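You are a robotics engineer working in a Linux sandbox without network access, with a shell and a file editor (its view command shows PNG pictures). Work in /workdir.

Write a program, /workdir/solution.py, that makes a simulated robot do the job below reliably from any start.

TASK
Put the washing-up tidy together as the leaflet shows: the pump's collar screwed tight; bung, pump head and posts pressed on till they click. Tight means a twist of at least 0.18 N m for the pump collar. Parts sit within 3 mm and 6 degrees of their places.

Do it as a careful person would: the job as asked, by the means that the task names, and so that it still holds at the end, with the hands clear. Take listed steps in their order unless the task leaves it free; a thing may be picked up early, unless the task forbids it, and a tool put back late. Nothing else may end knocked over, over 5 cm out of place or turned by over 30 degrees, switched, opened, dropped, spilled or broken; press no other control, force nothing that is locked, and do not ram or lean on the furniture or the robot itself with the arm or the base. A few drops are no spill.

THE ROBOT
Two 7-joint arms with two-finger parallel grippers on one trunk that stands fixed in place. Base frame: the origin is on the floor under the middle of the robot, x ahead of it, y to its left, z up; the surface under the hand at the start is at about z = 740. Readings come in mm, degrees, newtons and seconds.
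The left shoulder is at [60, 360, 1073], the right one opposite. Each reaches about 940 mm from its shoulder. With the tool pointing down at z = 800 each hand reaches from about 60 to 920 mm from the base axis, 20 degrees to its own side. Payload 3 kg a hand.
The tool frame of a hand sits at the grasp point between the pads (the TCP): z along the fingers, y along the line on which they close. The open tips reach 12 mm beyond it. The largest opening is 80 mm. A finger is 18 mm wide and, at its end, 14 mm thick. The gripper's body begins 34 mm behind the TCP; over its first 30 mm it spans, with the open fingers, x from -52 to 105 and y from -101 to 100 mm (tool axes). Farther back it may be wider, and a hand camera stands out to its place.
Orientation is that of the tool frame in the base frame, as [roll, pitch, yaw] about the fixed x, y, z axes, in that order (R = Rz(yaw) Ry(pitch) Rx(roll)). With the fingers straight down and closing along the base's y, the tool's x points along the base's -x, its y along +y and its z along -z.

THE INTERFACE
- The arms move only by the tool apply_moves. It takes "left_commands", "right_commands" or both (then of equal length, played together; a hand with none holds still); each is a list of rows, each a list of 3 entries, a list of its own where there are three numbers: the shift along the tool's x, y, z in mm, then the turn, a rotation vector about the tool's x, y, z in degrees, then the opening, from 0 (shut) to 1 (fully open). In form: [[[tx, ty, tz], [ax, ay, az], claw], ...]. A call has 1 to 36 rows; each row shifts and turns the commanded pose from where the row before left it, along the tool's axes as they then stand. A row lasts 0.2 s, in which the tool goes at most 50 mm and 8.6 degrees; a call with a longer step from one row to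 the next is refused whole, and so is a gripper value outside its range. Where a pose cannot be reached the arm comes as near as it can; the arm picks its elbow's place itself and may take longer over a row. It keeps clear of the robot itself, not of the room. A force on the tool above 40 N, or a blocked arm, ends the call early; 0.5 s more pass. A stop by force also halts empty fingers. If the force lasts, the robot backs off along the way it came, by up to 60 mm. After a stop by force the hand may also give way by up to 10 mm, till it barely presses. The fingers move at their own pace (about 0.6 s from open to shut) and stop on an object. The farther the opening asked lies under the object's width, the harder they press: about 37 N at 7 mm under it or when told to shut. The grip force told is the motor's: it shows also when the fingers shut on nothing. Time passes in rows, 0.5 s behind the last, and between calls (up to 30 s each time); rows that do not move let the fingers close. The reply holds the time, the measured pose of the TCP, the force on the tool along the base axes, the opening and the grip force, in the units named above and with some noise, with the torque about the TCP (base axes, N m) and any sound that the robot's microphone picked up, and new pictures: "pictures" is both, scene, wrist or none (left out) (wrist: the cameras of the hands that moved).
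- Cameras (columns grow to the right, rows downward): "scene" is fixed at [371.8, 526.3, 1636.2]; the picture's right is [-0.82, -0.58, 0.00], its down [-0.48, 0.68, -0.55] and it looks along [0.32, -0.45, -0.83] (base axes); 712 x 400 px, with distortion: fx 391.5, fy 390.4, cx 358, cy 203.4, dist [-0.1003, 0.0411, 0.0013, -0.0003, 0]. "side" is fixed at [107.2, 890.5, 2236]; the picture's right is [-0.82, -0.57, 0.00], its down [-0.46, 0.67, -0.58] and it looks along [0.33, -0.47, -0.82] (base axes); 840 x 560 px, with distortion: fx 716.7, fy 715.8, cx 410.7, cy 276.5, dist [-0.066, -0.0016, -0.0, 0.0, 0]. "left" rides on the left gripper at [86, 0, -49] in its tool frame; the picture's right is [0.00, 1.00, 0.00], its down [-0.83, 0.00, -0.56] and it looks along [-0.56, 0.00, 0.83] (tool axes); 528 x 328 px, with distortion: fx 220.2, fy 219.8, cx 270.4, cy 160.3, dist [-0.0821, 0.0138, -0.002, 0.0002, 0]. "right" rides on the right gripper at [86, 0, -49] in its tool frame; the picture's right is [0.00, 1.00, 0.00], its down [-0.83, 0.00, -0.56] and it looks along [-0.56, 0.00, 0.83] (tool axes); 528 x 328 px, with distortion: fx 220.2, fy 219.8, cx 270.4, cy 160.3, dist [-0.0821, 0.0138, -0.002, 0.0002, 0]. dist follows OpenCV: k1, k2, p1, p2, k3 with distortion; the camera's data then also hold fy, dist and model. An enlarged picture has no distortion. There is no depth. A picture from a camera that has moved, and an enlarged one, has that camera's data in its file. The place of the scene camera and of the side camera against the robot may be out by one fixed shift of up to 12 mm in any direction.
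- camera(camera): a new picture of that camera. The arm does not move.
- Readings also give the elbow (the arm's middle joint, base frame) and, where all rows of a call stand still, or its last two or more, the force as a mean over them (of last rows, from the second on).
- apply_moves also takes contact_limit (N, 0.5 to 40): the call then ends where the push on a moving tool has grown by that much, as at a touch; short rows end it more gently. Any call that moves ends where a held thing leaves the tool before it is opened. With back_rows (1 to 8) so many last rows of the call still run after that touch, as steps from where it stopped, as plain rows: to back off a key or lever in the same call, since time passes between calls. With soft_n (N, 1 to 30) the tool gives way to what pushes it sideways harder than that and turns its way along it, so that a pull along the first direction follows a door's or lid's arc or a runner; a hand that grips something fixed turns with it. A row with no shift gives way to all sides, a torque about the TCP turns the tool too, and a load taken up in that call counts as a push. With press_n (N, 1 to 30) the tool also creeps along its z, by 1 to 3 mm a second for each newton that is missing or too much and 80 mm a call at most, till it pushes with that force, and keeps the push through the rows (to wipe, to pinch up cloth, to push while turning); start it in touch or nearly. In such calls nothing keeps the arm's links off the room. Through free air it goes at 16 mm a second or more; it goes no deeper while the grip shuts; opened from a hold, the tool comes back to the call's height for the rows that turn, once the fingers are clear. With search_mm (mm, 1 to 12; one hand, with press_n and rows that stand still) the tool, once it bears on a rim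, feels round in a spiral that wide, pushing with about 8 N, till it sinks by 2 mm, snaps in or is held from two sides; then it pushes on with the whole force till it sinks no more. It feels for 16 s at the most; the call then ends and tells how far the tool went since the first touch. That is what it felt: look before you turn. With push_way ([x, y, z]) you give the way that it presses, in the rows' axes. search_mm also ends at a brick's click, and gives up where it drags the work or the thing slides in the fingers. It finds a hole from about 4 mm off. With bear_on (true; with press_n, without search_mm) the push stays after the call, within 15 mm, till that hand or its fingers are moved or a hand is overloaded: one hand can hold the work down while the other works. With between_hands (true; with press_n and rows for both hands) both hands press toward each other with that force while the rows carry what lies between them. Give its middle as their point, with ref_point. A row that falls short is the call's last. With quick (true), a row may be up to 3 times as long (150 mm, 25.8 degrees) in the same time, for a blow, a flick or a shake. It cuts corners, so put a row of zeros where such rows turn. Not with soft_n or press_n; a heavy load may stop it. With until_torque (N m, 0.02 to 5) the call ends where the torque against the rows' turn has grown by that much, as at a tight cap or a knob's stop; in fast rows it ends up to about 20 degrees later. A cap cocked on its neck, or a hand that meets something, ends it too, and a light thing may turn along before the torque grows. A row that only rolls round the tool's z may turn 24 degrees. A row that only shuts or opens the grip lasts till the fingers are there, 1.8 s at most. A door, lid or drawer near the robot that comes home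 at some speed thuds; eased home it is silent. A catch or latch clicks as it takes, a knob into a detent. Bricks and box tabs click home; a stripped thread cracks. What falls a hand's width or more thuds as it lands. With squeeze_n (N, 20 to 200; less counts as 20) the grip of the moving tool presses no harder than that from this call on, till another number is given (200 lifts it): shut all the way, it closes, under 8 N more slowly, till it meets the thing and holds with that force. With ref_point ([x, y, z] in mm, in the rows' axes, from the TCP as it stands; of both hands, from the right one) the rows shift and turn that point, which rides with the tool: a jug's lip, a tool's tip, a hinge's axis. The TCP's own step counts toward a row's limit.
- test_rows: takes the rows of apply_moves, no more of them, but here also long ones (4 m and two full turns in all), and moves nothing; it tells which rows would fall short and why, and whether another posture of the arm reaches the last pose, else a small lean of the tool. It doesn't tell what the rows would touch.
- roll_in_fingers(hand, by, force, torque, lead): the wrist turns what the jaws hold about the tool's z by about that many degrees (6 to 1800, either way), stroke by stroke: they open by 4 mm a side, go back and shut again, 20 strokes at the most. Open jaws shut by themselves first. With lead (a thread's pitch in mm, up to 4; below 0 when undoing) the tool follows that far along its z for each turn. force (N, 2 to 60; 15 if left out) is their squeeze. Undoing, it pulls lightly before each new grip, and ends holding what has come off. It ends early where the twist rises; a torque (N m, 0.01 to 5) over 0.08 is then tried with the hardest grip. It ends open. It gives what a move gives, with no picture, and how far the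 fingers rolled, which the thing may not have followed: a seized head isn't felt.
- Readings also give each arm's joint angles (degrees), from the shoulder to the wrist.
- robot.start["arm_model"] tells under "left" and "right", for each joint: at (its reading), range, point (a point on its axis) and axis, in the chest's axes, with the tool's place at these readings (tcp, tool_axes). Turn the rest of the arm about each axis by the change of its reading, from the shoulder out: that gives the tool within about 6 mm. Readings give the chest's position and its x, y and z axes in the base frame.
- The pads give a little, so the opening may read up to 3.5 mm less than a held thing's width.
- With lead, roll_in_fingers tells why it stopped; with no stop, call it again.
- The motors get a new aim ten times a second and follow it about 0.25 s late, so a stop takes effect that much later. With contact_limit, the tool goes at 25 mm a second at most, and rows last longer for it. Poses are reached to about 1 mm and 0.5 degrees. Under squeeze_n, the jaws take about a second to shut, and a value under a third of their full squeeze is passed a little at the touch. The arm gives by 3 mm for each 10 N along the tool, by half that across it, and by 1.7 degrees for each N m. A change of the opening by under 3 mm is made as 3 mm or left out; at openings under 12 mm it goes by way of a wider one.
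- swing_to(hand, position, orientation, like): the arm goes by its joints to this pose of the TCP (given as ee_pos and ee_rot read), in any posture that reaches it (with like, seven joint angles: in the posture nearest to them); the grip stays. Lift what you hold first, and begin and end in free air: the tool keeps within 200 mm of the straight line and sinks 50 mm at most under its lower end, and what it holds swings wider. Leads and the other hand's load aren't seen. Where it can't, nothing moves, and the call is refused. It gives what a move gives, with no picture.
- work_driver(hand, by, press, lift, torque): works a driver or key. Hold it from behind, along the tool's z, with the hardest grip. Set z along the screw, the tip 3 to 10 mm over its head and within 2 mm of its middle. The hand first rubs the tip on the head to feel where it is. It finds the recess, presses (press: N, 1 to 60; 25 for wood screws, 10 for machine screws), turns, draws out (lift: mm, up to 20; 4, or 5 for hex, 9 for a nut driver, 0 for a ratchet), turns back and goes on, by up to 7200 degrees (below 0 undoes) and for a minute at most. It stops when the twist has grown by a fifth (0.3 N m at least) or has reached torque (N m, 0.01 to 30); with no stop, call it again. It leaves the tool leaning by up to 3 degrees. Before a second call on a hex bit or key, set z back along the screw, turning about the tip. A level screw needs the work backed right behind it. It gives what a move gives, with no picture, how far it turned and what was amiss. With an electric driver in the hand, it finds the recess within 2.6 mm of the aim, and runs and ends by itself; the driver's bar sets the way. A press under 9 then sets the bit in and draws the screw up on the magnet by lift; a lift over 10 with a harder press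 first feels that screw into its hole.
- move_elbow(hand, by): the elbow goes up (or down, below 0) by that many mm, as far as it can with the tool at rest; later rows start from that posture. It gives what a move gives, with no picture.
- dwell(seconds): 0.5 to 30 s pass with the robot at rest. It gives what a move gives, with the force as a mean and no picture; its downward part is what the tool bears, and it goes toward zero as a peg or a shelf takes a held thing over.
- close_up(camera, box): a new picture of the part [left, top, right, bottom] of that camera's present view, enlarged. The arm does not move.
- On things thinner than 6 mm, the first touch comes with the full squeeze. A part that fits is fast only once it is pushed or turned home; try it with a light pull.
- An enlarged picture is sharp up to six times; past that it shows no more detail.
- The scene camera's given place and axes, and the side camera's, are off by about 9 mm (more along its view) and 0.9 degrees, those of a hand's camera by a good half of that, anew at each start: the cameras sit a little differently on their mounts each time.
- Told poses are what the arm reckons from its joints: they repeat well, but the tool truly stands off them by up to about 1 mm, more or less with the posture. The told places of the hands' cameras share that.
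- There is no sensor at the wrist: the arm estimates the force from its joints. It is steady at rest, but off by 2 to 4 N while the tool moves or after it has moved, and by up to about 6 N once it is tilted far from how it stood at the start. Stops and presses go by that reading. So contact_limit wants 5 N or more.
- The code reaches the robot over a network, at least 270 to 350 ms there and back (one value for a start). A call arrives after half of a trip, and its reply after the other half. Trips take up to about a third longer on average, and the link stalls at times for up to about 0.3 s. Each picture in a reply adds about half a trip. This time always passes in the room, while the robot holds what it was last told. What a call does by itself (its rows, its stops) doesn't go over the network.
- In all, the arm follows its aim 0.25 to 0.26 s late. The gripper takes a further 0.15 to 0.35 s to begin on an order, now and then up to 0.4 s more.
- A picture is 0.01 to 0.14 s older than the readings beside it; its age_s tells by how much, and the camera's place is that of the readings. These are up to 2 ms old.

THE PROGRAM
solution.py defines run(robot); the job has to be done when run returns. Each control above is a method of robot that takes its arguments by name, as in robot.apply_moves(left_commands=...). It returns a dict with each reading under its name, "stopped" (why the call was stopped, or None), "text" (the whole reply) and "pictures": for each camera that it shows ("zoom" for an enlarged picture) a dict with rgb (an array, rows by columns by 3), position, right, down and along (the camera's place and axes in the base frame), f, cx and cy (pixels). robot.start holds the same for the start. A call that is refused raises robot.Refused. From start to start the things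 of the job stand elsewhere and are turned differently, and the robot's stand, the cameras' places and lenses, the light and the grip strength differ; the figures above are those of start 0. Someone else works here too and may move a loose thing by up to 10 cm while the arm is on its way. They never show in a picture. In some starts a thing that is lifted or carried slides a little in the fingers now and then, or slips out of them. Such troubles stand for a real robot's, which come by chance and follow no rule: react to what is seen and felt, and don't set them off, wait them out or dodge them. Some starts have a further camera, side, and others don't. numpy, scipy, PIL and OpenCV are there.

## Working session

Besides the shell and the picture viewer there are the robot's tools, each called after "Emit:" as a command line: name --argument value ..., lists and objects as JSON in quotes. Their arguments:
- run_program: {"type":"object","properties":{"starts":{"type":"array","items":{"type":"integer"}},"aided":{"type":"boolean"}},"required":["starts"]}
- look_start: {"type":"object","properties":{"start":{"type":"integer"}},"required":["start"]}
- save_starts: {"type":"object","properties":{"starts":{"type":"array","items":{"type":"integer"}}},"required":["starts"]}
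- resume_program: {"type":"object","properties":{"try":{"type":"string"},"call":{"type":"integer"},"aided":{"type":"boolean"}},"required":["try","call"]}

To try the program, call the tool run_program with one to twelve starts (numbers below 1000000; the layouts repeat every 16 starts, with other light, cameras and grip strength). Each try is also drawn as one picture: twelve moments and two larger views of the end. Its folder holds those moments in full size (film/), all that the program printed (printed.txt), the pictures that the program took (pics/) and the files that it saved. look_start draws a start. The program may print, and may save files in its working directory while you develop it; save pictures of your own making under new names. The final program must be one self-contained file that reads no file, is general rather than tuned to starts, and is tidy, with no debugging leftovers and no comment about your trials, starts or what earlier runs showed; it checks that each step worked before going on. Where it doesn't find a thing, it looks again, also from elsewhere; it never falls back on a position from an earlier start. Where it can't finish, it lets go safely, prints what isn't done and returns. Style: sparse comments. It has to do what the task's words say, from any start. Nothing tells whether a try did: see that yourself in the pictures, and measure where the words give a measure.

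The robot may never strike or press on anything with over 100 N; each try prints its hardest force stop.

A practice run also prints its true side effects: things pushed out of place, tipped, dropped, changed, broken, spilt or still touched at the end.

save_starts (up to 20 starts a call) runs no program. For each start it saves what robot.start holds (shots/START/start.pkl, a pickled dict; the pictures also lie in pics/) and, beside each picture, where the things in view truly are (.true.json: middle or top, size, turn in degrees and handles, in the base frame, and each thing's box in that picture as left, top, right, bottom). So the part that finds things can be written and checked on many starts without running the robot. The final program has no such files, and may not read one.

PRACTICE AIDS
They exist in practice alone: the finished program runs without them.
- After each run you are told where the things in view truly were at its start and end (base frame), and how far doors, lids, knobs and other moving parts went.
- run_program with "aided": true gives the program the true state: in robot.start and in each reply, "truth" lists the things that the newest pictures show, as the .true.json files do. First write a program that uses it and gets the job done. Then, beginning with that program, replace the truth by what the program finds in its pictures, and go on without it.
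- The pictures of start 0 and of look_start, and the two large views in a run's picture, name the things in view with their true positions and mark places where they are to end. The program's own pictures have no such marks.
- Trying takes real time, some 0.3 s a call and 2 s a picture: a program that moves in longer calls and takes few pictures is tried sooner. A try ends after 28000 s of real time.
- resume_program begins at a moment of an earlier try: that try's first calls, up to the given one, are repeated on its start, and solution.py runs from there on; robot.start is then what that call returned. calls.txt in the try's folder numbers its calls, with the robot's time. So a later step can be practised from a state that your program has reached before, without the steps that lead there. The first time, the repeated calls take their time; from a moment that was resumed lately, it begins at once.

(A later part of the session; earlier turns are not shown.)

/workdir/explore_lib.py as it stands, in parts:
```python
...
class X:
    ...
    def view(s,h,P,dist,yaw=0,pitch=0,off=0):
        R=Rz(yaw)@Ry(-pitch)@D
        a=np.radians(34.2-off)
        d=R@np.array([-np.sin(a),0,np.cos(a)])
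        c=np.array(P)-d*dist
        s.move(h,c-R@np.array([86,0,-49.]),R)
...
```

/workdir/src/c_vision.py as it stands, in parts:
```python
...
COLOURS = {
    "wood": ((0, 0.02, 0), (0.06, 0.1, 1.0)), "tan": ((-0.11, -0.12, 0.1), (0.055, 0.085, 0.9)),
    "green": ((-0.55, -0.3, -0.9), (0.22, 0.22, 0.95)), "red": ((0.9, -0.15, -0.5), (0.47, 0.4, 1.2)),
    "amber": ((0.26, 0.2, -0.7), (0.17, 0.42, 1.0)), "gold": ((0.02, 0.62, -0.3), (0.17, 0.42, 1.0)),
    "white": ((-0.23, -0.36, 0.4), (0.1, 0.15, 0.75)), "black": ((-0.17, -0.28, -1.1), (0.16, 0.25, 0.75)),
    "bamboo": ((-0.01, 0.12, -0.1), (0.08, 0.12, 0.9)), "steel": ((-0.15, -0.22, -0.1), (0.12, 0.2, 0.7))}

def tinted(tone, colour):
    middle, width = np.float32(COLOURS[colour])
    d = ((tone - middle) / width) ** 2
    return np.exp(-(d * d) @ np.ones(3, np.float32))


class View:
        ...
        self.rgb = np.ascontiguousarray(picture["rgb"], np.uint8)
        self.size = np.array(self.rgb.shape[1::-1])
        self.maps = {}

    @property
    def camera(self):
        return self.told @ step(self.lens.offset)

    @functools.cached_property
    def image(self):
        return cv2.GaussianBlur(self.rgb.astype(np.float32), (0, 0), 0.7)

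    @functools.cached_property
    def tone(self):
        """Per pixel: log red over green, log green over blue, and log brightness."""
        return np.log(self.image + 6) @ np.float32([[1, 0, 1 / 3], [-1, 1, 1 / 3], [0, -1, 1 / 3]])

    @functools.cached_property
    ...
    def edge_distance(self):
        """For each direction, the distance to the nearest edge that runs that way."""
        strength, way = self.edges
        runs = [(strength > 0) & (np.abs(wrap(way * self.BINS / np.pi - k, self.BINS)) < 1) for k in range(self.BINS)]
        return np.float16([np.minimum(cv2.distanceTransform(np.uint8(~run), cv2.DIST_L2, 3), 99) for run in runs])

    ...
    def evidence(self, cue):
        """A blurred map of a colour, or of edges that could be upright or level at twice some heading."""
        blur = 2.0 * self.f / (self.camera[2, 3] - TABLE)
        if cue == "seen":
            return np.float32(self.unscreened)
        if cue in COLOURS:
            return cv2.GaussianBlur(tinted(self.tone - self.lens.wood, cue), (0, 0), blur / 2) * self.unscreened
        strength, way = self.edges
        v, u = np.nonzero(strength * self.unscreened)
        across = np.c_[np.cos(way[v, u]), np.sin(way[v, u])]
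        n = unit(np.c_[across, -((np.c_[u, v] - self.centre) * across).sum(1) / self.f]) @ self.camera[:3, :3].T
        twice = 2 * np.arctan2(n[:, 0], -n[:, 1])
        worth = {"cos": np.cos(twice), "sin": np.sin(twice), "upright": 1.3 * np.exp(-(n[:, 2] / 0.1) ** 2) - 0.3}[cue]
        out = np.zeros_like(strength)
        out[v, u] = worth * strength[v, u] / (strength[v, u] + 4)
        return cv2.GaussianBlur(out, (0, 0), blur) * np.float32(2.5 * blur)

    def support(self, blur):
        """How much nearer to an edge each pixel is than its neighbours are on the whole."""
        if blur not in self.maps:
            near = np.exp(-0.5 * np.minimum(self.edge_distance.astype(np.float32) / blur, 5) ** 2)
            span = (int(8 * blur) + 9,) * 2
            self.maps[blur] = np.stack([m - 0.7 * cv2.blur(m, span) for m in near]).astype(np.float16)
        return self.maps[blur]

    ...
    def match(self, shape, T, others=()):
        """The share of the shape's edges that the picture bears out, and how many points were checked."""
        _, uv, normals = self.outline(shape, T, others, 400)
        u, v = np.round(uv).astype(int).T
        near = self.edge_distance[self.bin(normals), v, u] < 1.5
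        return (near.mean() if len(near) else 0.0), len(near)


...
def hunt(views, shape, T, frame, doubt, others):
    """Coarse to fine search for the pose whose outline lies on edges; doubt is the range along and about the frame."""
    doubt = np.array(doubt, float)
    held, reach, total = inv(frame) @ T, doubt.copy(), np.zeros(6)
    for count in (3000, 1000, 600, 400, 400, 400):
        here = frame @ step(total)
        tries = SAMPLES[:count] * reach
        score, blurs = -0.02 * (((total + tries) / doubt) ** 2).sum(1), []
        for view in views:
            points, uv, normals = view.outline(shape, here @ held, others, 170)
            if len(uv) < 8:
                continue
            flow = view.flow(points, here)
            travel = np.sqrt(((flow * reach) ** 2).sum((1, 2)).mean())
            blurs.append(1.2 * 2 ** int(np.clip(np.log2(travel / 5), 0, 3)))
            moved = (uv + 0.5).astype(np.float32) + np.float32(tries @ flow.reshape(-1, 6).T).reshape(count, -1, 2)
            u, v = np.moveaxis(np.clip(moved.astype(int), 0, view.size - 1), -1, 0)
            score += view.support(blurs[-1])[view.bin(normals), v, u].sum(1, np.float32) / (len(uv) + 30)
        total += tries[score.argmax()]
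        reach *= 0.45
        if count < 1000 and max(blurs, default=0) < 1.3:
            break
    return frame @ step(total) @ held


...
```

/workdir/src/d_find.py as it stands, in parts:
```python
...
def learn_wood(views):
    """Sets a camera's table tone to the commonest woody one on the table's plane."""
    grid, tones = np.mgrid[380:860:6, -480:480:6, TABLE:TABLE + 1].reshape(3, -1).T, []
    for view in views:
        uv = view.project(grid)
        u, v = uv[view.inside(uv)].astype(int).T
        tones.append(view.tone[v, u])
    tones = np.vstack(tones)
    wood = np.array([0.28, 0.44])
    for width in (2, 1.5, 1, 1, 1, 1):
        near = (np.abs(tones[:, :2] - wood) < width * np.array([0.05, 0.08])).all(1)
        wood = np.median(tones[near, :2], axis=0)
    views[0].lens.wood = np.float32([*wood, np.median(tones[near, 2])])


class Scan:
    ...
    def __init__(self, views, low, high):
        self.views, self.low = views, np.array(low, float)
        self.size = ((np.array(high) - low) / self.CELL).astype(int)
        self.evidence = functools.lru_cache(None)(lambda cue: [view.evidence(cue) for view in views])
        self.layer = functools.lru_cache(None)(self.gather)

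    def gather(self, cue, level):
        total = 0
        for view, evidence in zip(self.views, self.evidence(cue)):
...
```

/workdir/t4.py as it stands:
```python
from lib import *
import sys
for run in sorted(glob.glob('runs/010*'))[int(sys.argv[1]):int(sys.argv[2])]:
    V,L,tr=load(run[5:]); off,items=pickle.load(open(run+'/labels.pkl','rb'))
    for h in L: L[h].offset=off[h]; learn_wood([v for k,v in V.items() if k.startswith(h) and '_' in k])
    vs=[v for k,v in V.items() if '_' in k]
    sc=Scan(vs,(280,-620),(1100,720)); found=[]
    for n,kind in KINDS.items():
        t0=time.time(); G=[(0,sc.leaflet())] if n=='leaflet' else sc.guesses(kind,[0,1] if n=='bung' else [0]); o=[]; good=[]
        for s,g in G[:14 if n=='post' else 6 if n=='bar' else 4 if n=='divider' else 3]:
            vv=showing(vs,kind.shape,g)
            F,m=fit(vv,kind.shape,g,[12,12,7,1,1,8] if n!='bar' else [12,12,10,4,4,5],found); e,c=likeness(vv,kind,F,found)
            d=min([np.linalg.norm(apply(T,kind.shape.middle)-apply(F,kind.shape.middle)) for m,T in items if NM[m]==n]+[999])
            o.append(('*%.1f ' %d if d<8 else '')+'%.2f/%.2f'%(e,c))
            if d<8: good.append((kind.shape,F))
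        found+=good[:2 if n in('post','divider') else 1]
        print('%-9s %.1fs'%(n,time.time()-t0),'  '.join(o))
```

```bash
cd /workdir && pkill -f t4.py; free -m; cat o1 o2 | head; ( ulimit -v 2500000; timeout 200 /usr/bin/env python3 -u - <<'E'
import resource,sys
sys.argv=['',0,1]
exec(open('t4.py').read())
print(resource.getrusage(0).ru_maxrss/1e3)
E
)
```

```text
               total        used        free      shared  buff/cache   available
Mem:            3984         241        3846          13          42        3743
Swap:              0           0           0
base      3.7s *0.9 0.68/0.68  0.13/0.51  0.19/0.35
leaflet   0.5s 0.74/0.66
pump tray 2.6s *2.3 0.66/0.61  0.36/0.77  0.35/0.74
rail tray 1.3s *1.5 0.57/0.70  0.22/0.49  0.32/0.41
flask     0.8s *0.4 0.79/0.55  0.26/0.40  0.16/0.12
cup       1.6s *1.7 0.89/0.78  0.14/0.84  0.10/0.94
divider   0.6s *2.1 0.88/0.87  *0.2 0.71/0.90  0.41/0.25  0.50/0.83
tube      0.6s *0.8 0.74/0.78  0.25/0.33  0.14/0.92
collar    0.5s *1.3 0.87/0.59  0.53/0.00  0.10/0.00
head      0.6s *0.3 0.66/0.47  0.44/0.40  0.41/0.17
bung      0.5s *1.3 0.59/0.58  *6.4 0.48/0.55  0.34/0.00
post      2.1s 0.50/0.57  0.60/0.53  *1.1 0.80/0.76  *2.2 0.72/0.68  0.31/0.81  0.18/0.80  0.32/0.36  0.37/0.48  0.22/0.74  0.26/0.88  0.33/0.76  0.23/0.88  0.22/0.82  0.41/0.81
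bar       1.0s 0.60/0.20  0.52/0.24  0.56/0.12  0.46/0.33  0.56/0.44  *1.8 0.75/0.71
862.46
```

```bash
cd /workdir && python3 - <<'E'
s=open('src/c_vision.py').read()
s=s.replace('''        return np.float16([np.minimum(cv2.distanceTransform(np.uint8(~run), cv2.DIST_L2, 3), 99) for run in runs])''','''        return np.uint8([np.minimum(4 * cv2.distanceTransform(np.uint8(~run), cv2.DIST_L2, 3), 255) for run in runs])''')
s=s.replace('the distance to the nearest edge that runs that way','the distance in quarter pixels to the nearest edge that runs that way')
s=s.replace('''            near = np.exp(-0.5 * np.minimum(self.edge_distance.astype(np.float32) / blur, 5) ** 2)
''','''            near = np.float32(120 * np.exp(-0.5 * (np.arange(256) / 4 / blur) ** 2))[self.edge_distance]
''')
s=s.replace('np.stack([m - 0.7 * cv2.blur(m, span) for m in near]).astype(np.float16)','np.int8([m - 0.7 * cv2.blur(m, span) for m in near])')
s=s.replace('v, u] < 1.5','v, u] < 6')
s=s.replace('.sum(1, np.float32) / (len(uv) + 30)','.sum(1) / 120 / (len(uv) + 30)')
old=s[s.index('    @functools.cached_property\n    def tone'):s.index('    @functools.cached_property\n    def edges')]
s=s.replace(old,'')
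s=s.replace('tinted(self.tone - self.lens.wood, cue)','tinted(tone(self.image) - self.lens.wood, cue)')
s=s.replace('''def tinted(tone, colour):
    middle, width = np.float32(COLOURS[colour])
    d = ((tone - middle)''','''def tone(rgb):
    """Log red over green, log green over blue, and log brightness."""
    return np.log(rgb + 6) @ np.float32([[1, 0, 1 / 3], [-1, 1, 1 / 3], [0, -1, 1 / 3]])


def tinted(tones, colour):
    middle, width = np.float32(COLOURS[colour])
    d = ((tones - middle)''')
open('src/c_vision.py','w').write(s)
s=open('src/d_find.py').read()
s=s.replace('view.tone[v, u]','tone(view.image[v, u])')
s=s.replace('''        self.evidence = functools.lru_cache(None)(lambda cue: [view.evidence(cue) for view in views])
        self.layer = functools.lru_cache(None)(self.gather)

    def gather(self, cue, level):
''','''        self.evidence = functools.lru_cache(5)(lambda cue: [view.evidence(cue) for view in views])
        self.layers = {}

    def layer(self, cue, level):
        if (cue, level) not in self.layers:
            self.layers[cue, level] = self.gather(cue, level)
        return self.layers[cue, level]

    def gather(self, cue, level):
''')
open('src/d_find.py','w').write(s)
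E
cat > r.sh <<'E'
#!/bin/bash
ulimit -v 1800000
export OMP_NUM_THREADS=1 OPENBLAS_NUM_THREADS=1
exec timeout 500 python3 -u "$@"
E
chmod +x r.sh; echo 'import resource; print(resource.getrusage(0).ru_maxrss/1e3)' >> t4.py
(for i in 0 1 2 3; do ./r.sh t4.py $i $((i+1)); done > o1 2>&1 & for i in 4 5 6 7; do ./r.sh t4.py $i $((i+1)); done > o2 2>&1; wait); cat o1 o2 | sort
```

```text
570.168
570.332
573.004
575.948
576.512
578.436
579.956
584.292
bar       1.0s 0.58/0.21  0.46/0.24  0.54/0.14  0.41/0.35  0.58/0.47  *1.8 0.75/0.71
bar       1.1s *1.6 0.82/0.51  0.61/0.50  0.65/0.48  0.53/0.38  0.48/0.41  0.55/0.17
bar       1.1s *4.4 0.77/0.62  0.52/0.33  0.49/0.53  0.44/0.53  0.59/0.35  0.51/0.23
bar       1.2s *2.1 0.83/0.61  0.63/0.62  0.59/0.63  0.62/0.00  0.40/0.56  0.54/0.00
bar       1.2s *5.2 0.74/0.59  0.71/0.15  0.48/0.35  0.41/0.36  0.46/0.20  0.56/0.49
bar       1.3s *1.5 0.77/0.52  0.55/0.40  0.55/0.28  0.57/0.19  0.56/0.45  0.58/0.34
bar       1.3s *2.0 0.74/0.50  0.60/0.41  0.74/0.03  0.68/0.14  0.49/0.00  0.16/0.00
bar       1.3s 0.58/0.00  *0.5 0.84/0.64  0.48/0.50  0.56/0.01  0.51/0.44  0.49/0.46
base      3.5s *0.9 0.68/0.68  0.15/0.51  0.19/0.35
base      3.6s *0.5 0.65/0.71  0.22/0.49  0.21/0.54
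base      3.6s *0.7 0.71/0.76  0.23/0.51  0.26/0.58
base      3.7s *0.5 0.66/0.70  0.25/0.65  0.24/0.52
base      3.7s *1.4 0.67/0.70  0.24/0.57  0.20/0.31
base      3.8s *0.8 0.71/0.64  0.25/0.49  0.18/0.27
base      4.3s *0.8 0.71/0.64  0.21/0.45  0.28/0.55
base      4.3s *1.0 0.70/0.71  0.22/0.62  0.20/0.25
bung      0.5s *0.8 0.75/0.68  *4.2 0.38/0.54  0.45/0.00
bung      0.5s *1.3 0.60/0.58  *5.9 0.50/0.56  0.33/0.00
bung      0.5s 0.57/0.57  0.44/0.46  0.00/0.00
bung      0.6s *1.8 0.56/0.61  0.49/0.68  0.27/0.00
bung      0.6s *3.0 0.41/0.62  0.55/0.63  0.79/0.00
bung      0.6s *5.1 0.33/0.52  *3.6 0.40/0.66  0.78/0.00
bung      0.6s *6.0 0.33/0.55  0.45/0.70  0.75/0.00
bung      0.7s *0.5 0.71/0.68  *3.1 0.48/0.64  0.36/0.00
collar    0.4s *0.1 0.92/0.51  0.42/0.00  0.18/0.00
collar    0.4s *0.2 0.84/0.65  0.20/0.00  0.09/0.02
collar    0.4s *0.4 0.88/0.64  0.31/0.00  0.47/0.09
collar    0.5s *0.1 0.85/0.69  0.13/0.00  0.31/0.01
collar    0.5s *0.2 0.87/0.65  0.29/0.00  0.47/0.00
collar    0.5s *0.4 0.86/0.64  0.48/0.00  0.30/0.00
collar    0.5s *0.9 0.88/0.59  0.54/0.00  0.12/0.00
collar    0.5s *1.0 0.91/0.59  0.55/0.00  0.12/0.00
cup       0.7s *0.6 0.81/0.61  0.49/0.00  0.05/0.86
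cup       0.8s *0.2 0.91/0.81  0.09/0.98  0.25/0.42
cup       0.8s *0.3 0.82/0.81  0.64/0.00  0.39/0.56
cup       0.8s *0.4 0.92/0.83  0.43/0.03  0.13/0.88
cup       0.8s *2.3 0.93/0.75  0.14/0.78  0.11/0.77
cup       0.9s *1.5 0.90/0.78  0.14/0.84  0.10/0.94
cup       0.9s *2.7 0.85/0.48  0.07/0.91  0.22/0.38
cup       1.1s *0.2 0.79/0.66  0.55/0.05  0.07/0.91
divider   0.4s *0.0 0.75/0.87  *1.5 0.67/0.89  0.67/0.69  0.40/0.74
divider   0.5s *0.3 0.75/0.91  *0.2 0.63/0.86  0.35/0.00  0.29/0.40
divider   0.5s *0.3 0.79/0.86  *0.2 0.71/0.83  0.62/0.10  0.38/0.72
divider   0.5s *2.1 0.88/0.87  *0.2 0.71/0.90  0.39/0.25  0.49/0.83
divider   0.5s *2.6 0.68/0.67  *0.3 0.66/0.71  0.62/0.08  0.61/0.70
divider   0.5s *3.1 0.65/0.77  *1.2 0.74/0.88  0.50/0.77  0.57/0.89
divider   0.6s *0.2 0.76/0.90  *2.1 0.84/0.90  0.56/0.57  0.26/0.85
divider   0.6s *0.7 0.69/0.86  *0.1 0.74/0.89  0.44/0.87  0.18/0.55
flask     0.8s *0.6 0.80/0.50  *7.2 0.65/0.56  0.23/0.30
flask     0.8s *1.7 0.56/0.58  *5.3 0.59/0.57  0.31/0.47
flask     1.0s *0.1 0.85/0.53  0.20/0.43  0.23/0.26
flask     1.0s *0.4 0.79/0.55  0.27/0.41  0.16/0.12
flask     1.0s *0.4 0.84/0.49  0.12/0.19  0.42/0.00
flask     1.0s *0.5 0.79/0.57  0.41/0.54  *4.7 0.41/0.59
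flask     1.0s *0.8 0.82/0.60  0.32/0.50  0.19/0.30
flask     1.1s *1.0 0.73/0.55  0.26/0.38  0.33/0.07
head      0.5s *0.5 0.70/0.40  0.46/0.31  0.26/0.17
head      0.6s *0.2 0.71/0.47  0.50/0.38  0.47/0.24
head      0.6s *0.6 0.68/0.45  0.53/0.43  0.00/0.00
head      0.6s *0.6 0.69/0.58  0.44/0.47  0.53/0.50
head      0.6s *1.0 0.65/0.56  0.54/0.48  0.24/0.25
head      0.7s *0.1 0.74/0.50  0.46/0.48  0.50/0.44
head      0.7s *0.2 0.68/0.47  0.44/0.39  0.41/0.17
head      0.7s *0.5 0.78/0.63  0.49/0.54  0.42/0.30
leaflet   0.3s *0.7 0.88/0.69
leaflet   0.3s *2.9 0.67/0.75
leaflet   0.3s *4.7 0.80/0.68
leaflet   0.3s 0.75/0.65
leaflet   0.4s *6.1 0.75/0.80
leaflet   0.4s 0.36/0.76
leaflet   0.4s 0.71/0.76
leaflet   0.4s 0.76/0.82
post      2.2s 0.40/0.83  0.43/0.85  0.19/0.24  *0.4 0.74/0.79  0.38/0.28  0.43/0.83  0.28/0.16  0.36/0.52  0.24/0.17  *0.3 0.78/0.81  0.41/0.54  0.51/0.11  0.29/0.11  0.13/0.30
post      2.4s 0.67/0.47  0.47/0.56  0.30/0.85  0.44/0.54  *0.0 0.67/0.72  0.34/0.45  0.25/0.81  0.53/0.39  0.36/0.83  0.24/0.45  0.35/0.84  *0.2 0.70/0.81  0.52/0.37  0.20/0.38
post      2.5s 0.38/0.34  0.36/0.37  0.60/0.34  0.31/0.38  *1.1 0.72/0.85  *0.1 0.75/0.77  0.35/0.80  0.23/0.25  0.41/0.58  0.37/0.57  0.26/0.51  0.42/0.39  0.20/0.35  0.42/0.60
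post      2.5s 0.53/0.54  0.62/0.42  *0.3 0.81/0.77  *0.3 0.72/0.70  0.31/0.81  0.18/0.80  0.32/0.36  0.37/0.48  0.22/0.74  0.26/0.88  0.33/0.76  0.24/0.88  0.22/0.82  0.39/0.83
post      2.7s 0.38/0.04  0.25/0.07  0.47/0.05  *0.5 0.69/0.76  0.31/0.61  0.18/0.38  *0.6 0.72/0.76  0.30/0.51  0.34/0.46  0.27/0.28  0.34/0.46  0.15/0.81  0.32/0.84  0.28/0.59
post      2.8s *1.3 0.73/0.76  0.37/0.79  0.29/0.03  0.35/0.86  0.08/0.66  *0.7 0.70/0.79  0.41/0.82  0.30/0.13  0.34/0.04  0.29/0.08  0.38/0.85  0.46/0.49  0.47/0.48  0.20/0.41
post      3.0s 0.31/0.29  0.23/0.41  0.27/0.35  0.25/0.33  *0.3 0.79/0.72  0.10/0.74  0.16/0.59  0.61/0.54  0.43/0.72  0.57/0.35  0.32/0.55  *0.5 0.61/0.62  0.34/0.74  0.20/0.62
post      3.1s *2.8 0.61/0.73  0.32/0.45  *0.5 0.64/0.67  0.28/0.79  0.14/0.23  0.30/0.71  0.33/0.56  0.15/0.64  0.25/0.37  0.25/0.43  0.29/0.45  0.20/0.68  0.40/0.50  0.23/0.89
pump tray 2.0s *0.6 0.57/0.62  0.30/0.60  0.28/0.63
pump tray 2.0s *1.0 0.64/0.34  0.24/0.63  0.19/0.70
pump tray 2.1s *1.5 0.65/0.62  0.36/0.78  0.35/0.74
pump tray 2.1s *1.8 0.67/0.62  0.40/0.74  0.28/0.71
pump tray 2.2s *1.8 0.65/0.61  0.35/0.73  0.41/0.70
pump tray 2.3s *0.5 0.63/0.67  0.34/0.76  0.44/0.68
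pump tray 2.3s *4.3 0.51/0.66  0.35/0.74  0.40/0.66
pump tray 2.4s *4.1 0.44/0.65  0.38/0.71  0.30/0.59
rail tray 1.4s *1.5 0.57/0.70  0.23/0.52  0.36/0.38
rail tray 1.4s *4.0 0.44/0.62  0.39/0.59  0.30/0.57
rail tray 1.4s *4.4 0.37/0.62  0.19/0.37  0.17/0.37
rail tray 1.5s *0.9 0.56/0.64  0.24/0.40  0.30/0.35
rail tray 1.5s *1.2 0.67/0.69  0.26/0.50  0.37/0.29
rail tray 1.5s *5.3 0.32/0.75  0.23/0.47  0.17/0.47
rail tray 1.5s *7.8 0.35/0.61  0.21/0.55  0.29/0.32
rail tray 1.6s *3.9 0.41/0.60  0.42/0.63  0.31/0.39
tube      0.6s *0.3 0.71/0.84  0.36/0.82  0.20/0.84
tube      0.6s *0.5 0.51/0.79  0.11/0.68  0.32/0.83
tube      0.6s *0.5 0.73/0.76  0.10/0.72  0.15/0.72
tube      0.6s *0.7 0.69/0.85  0.00/0.00  0.00/0.00
tube      0.7s *0.3 0.75/0.82  0.09/0.21  0.04/0.92
tube      0.7s *0.6 0.74/0.78  0.26/0.32  0.14/0.92
tube      0.8s *0.2 0.50/0.54  0.16/0.72  0.12/0.78
tube      0.8s *0.9 0.60/0.56  0.29/0.97  0.07/0.83
```

```bash
cd /workdir && ls runs/010_start32 runs/011_start24 runs/012* | head -40; grep -h -i -m3 "short\|near as" -r runs/010_start32/*.txt | cut -c1-400; sed -n 1,12p runs/010_start32/calls.txt | cut -c1-250; cat runs/010_start32/printed.txt | head -20 | cut -c1-300
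```

```text
runs/010_start32:
calls.txt
film
film.png
labels.pkl
pics
printed.txt
shots.pkl
solution.py

runs/011_start24:
calls.txt
film
film.png
pics
printed.txt
solution.py

runs/012_start24:
calls.txt
film
film.png
pics
printed.txt
solution.py
1 2.5 s apply_moves
2 5.6 s apply_moves
3 6.6 s apply_moves
4 7.0 s close_up
5 7.6 s close_up
6 8.2 s close_up
7 8.8 s close_up
8 9.4 s close_up
9 12.6 s apply_moves
10 13.0 s close_up
11 13.5 s close_up
12 14.1 s close_up
   off left [31.4  1.6] [5.5, 53.3, 5.5, 27.6, 0.1, 126.4, 10.0]
   off right [32.6  1.4] [6.8, 52.4, 1.3, 29.3, 3.2, 125.8, 9.1]
```

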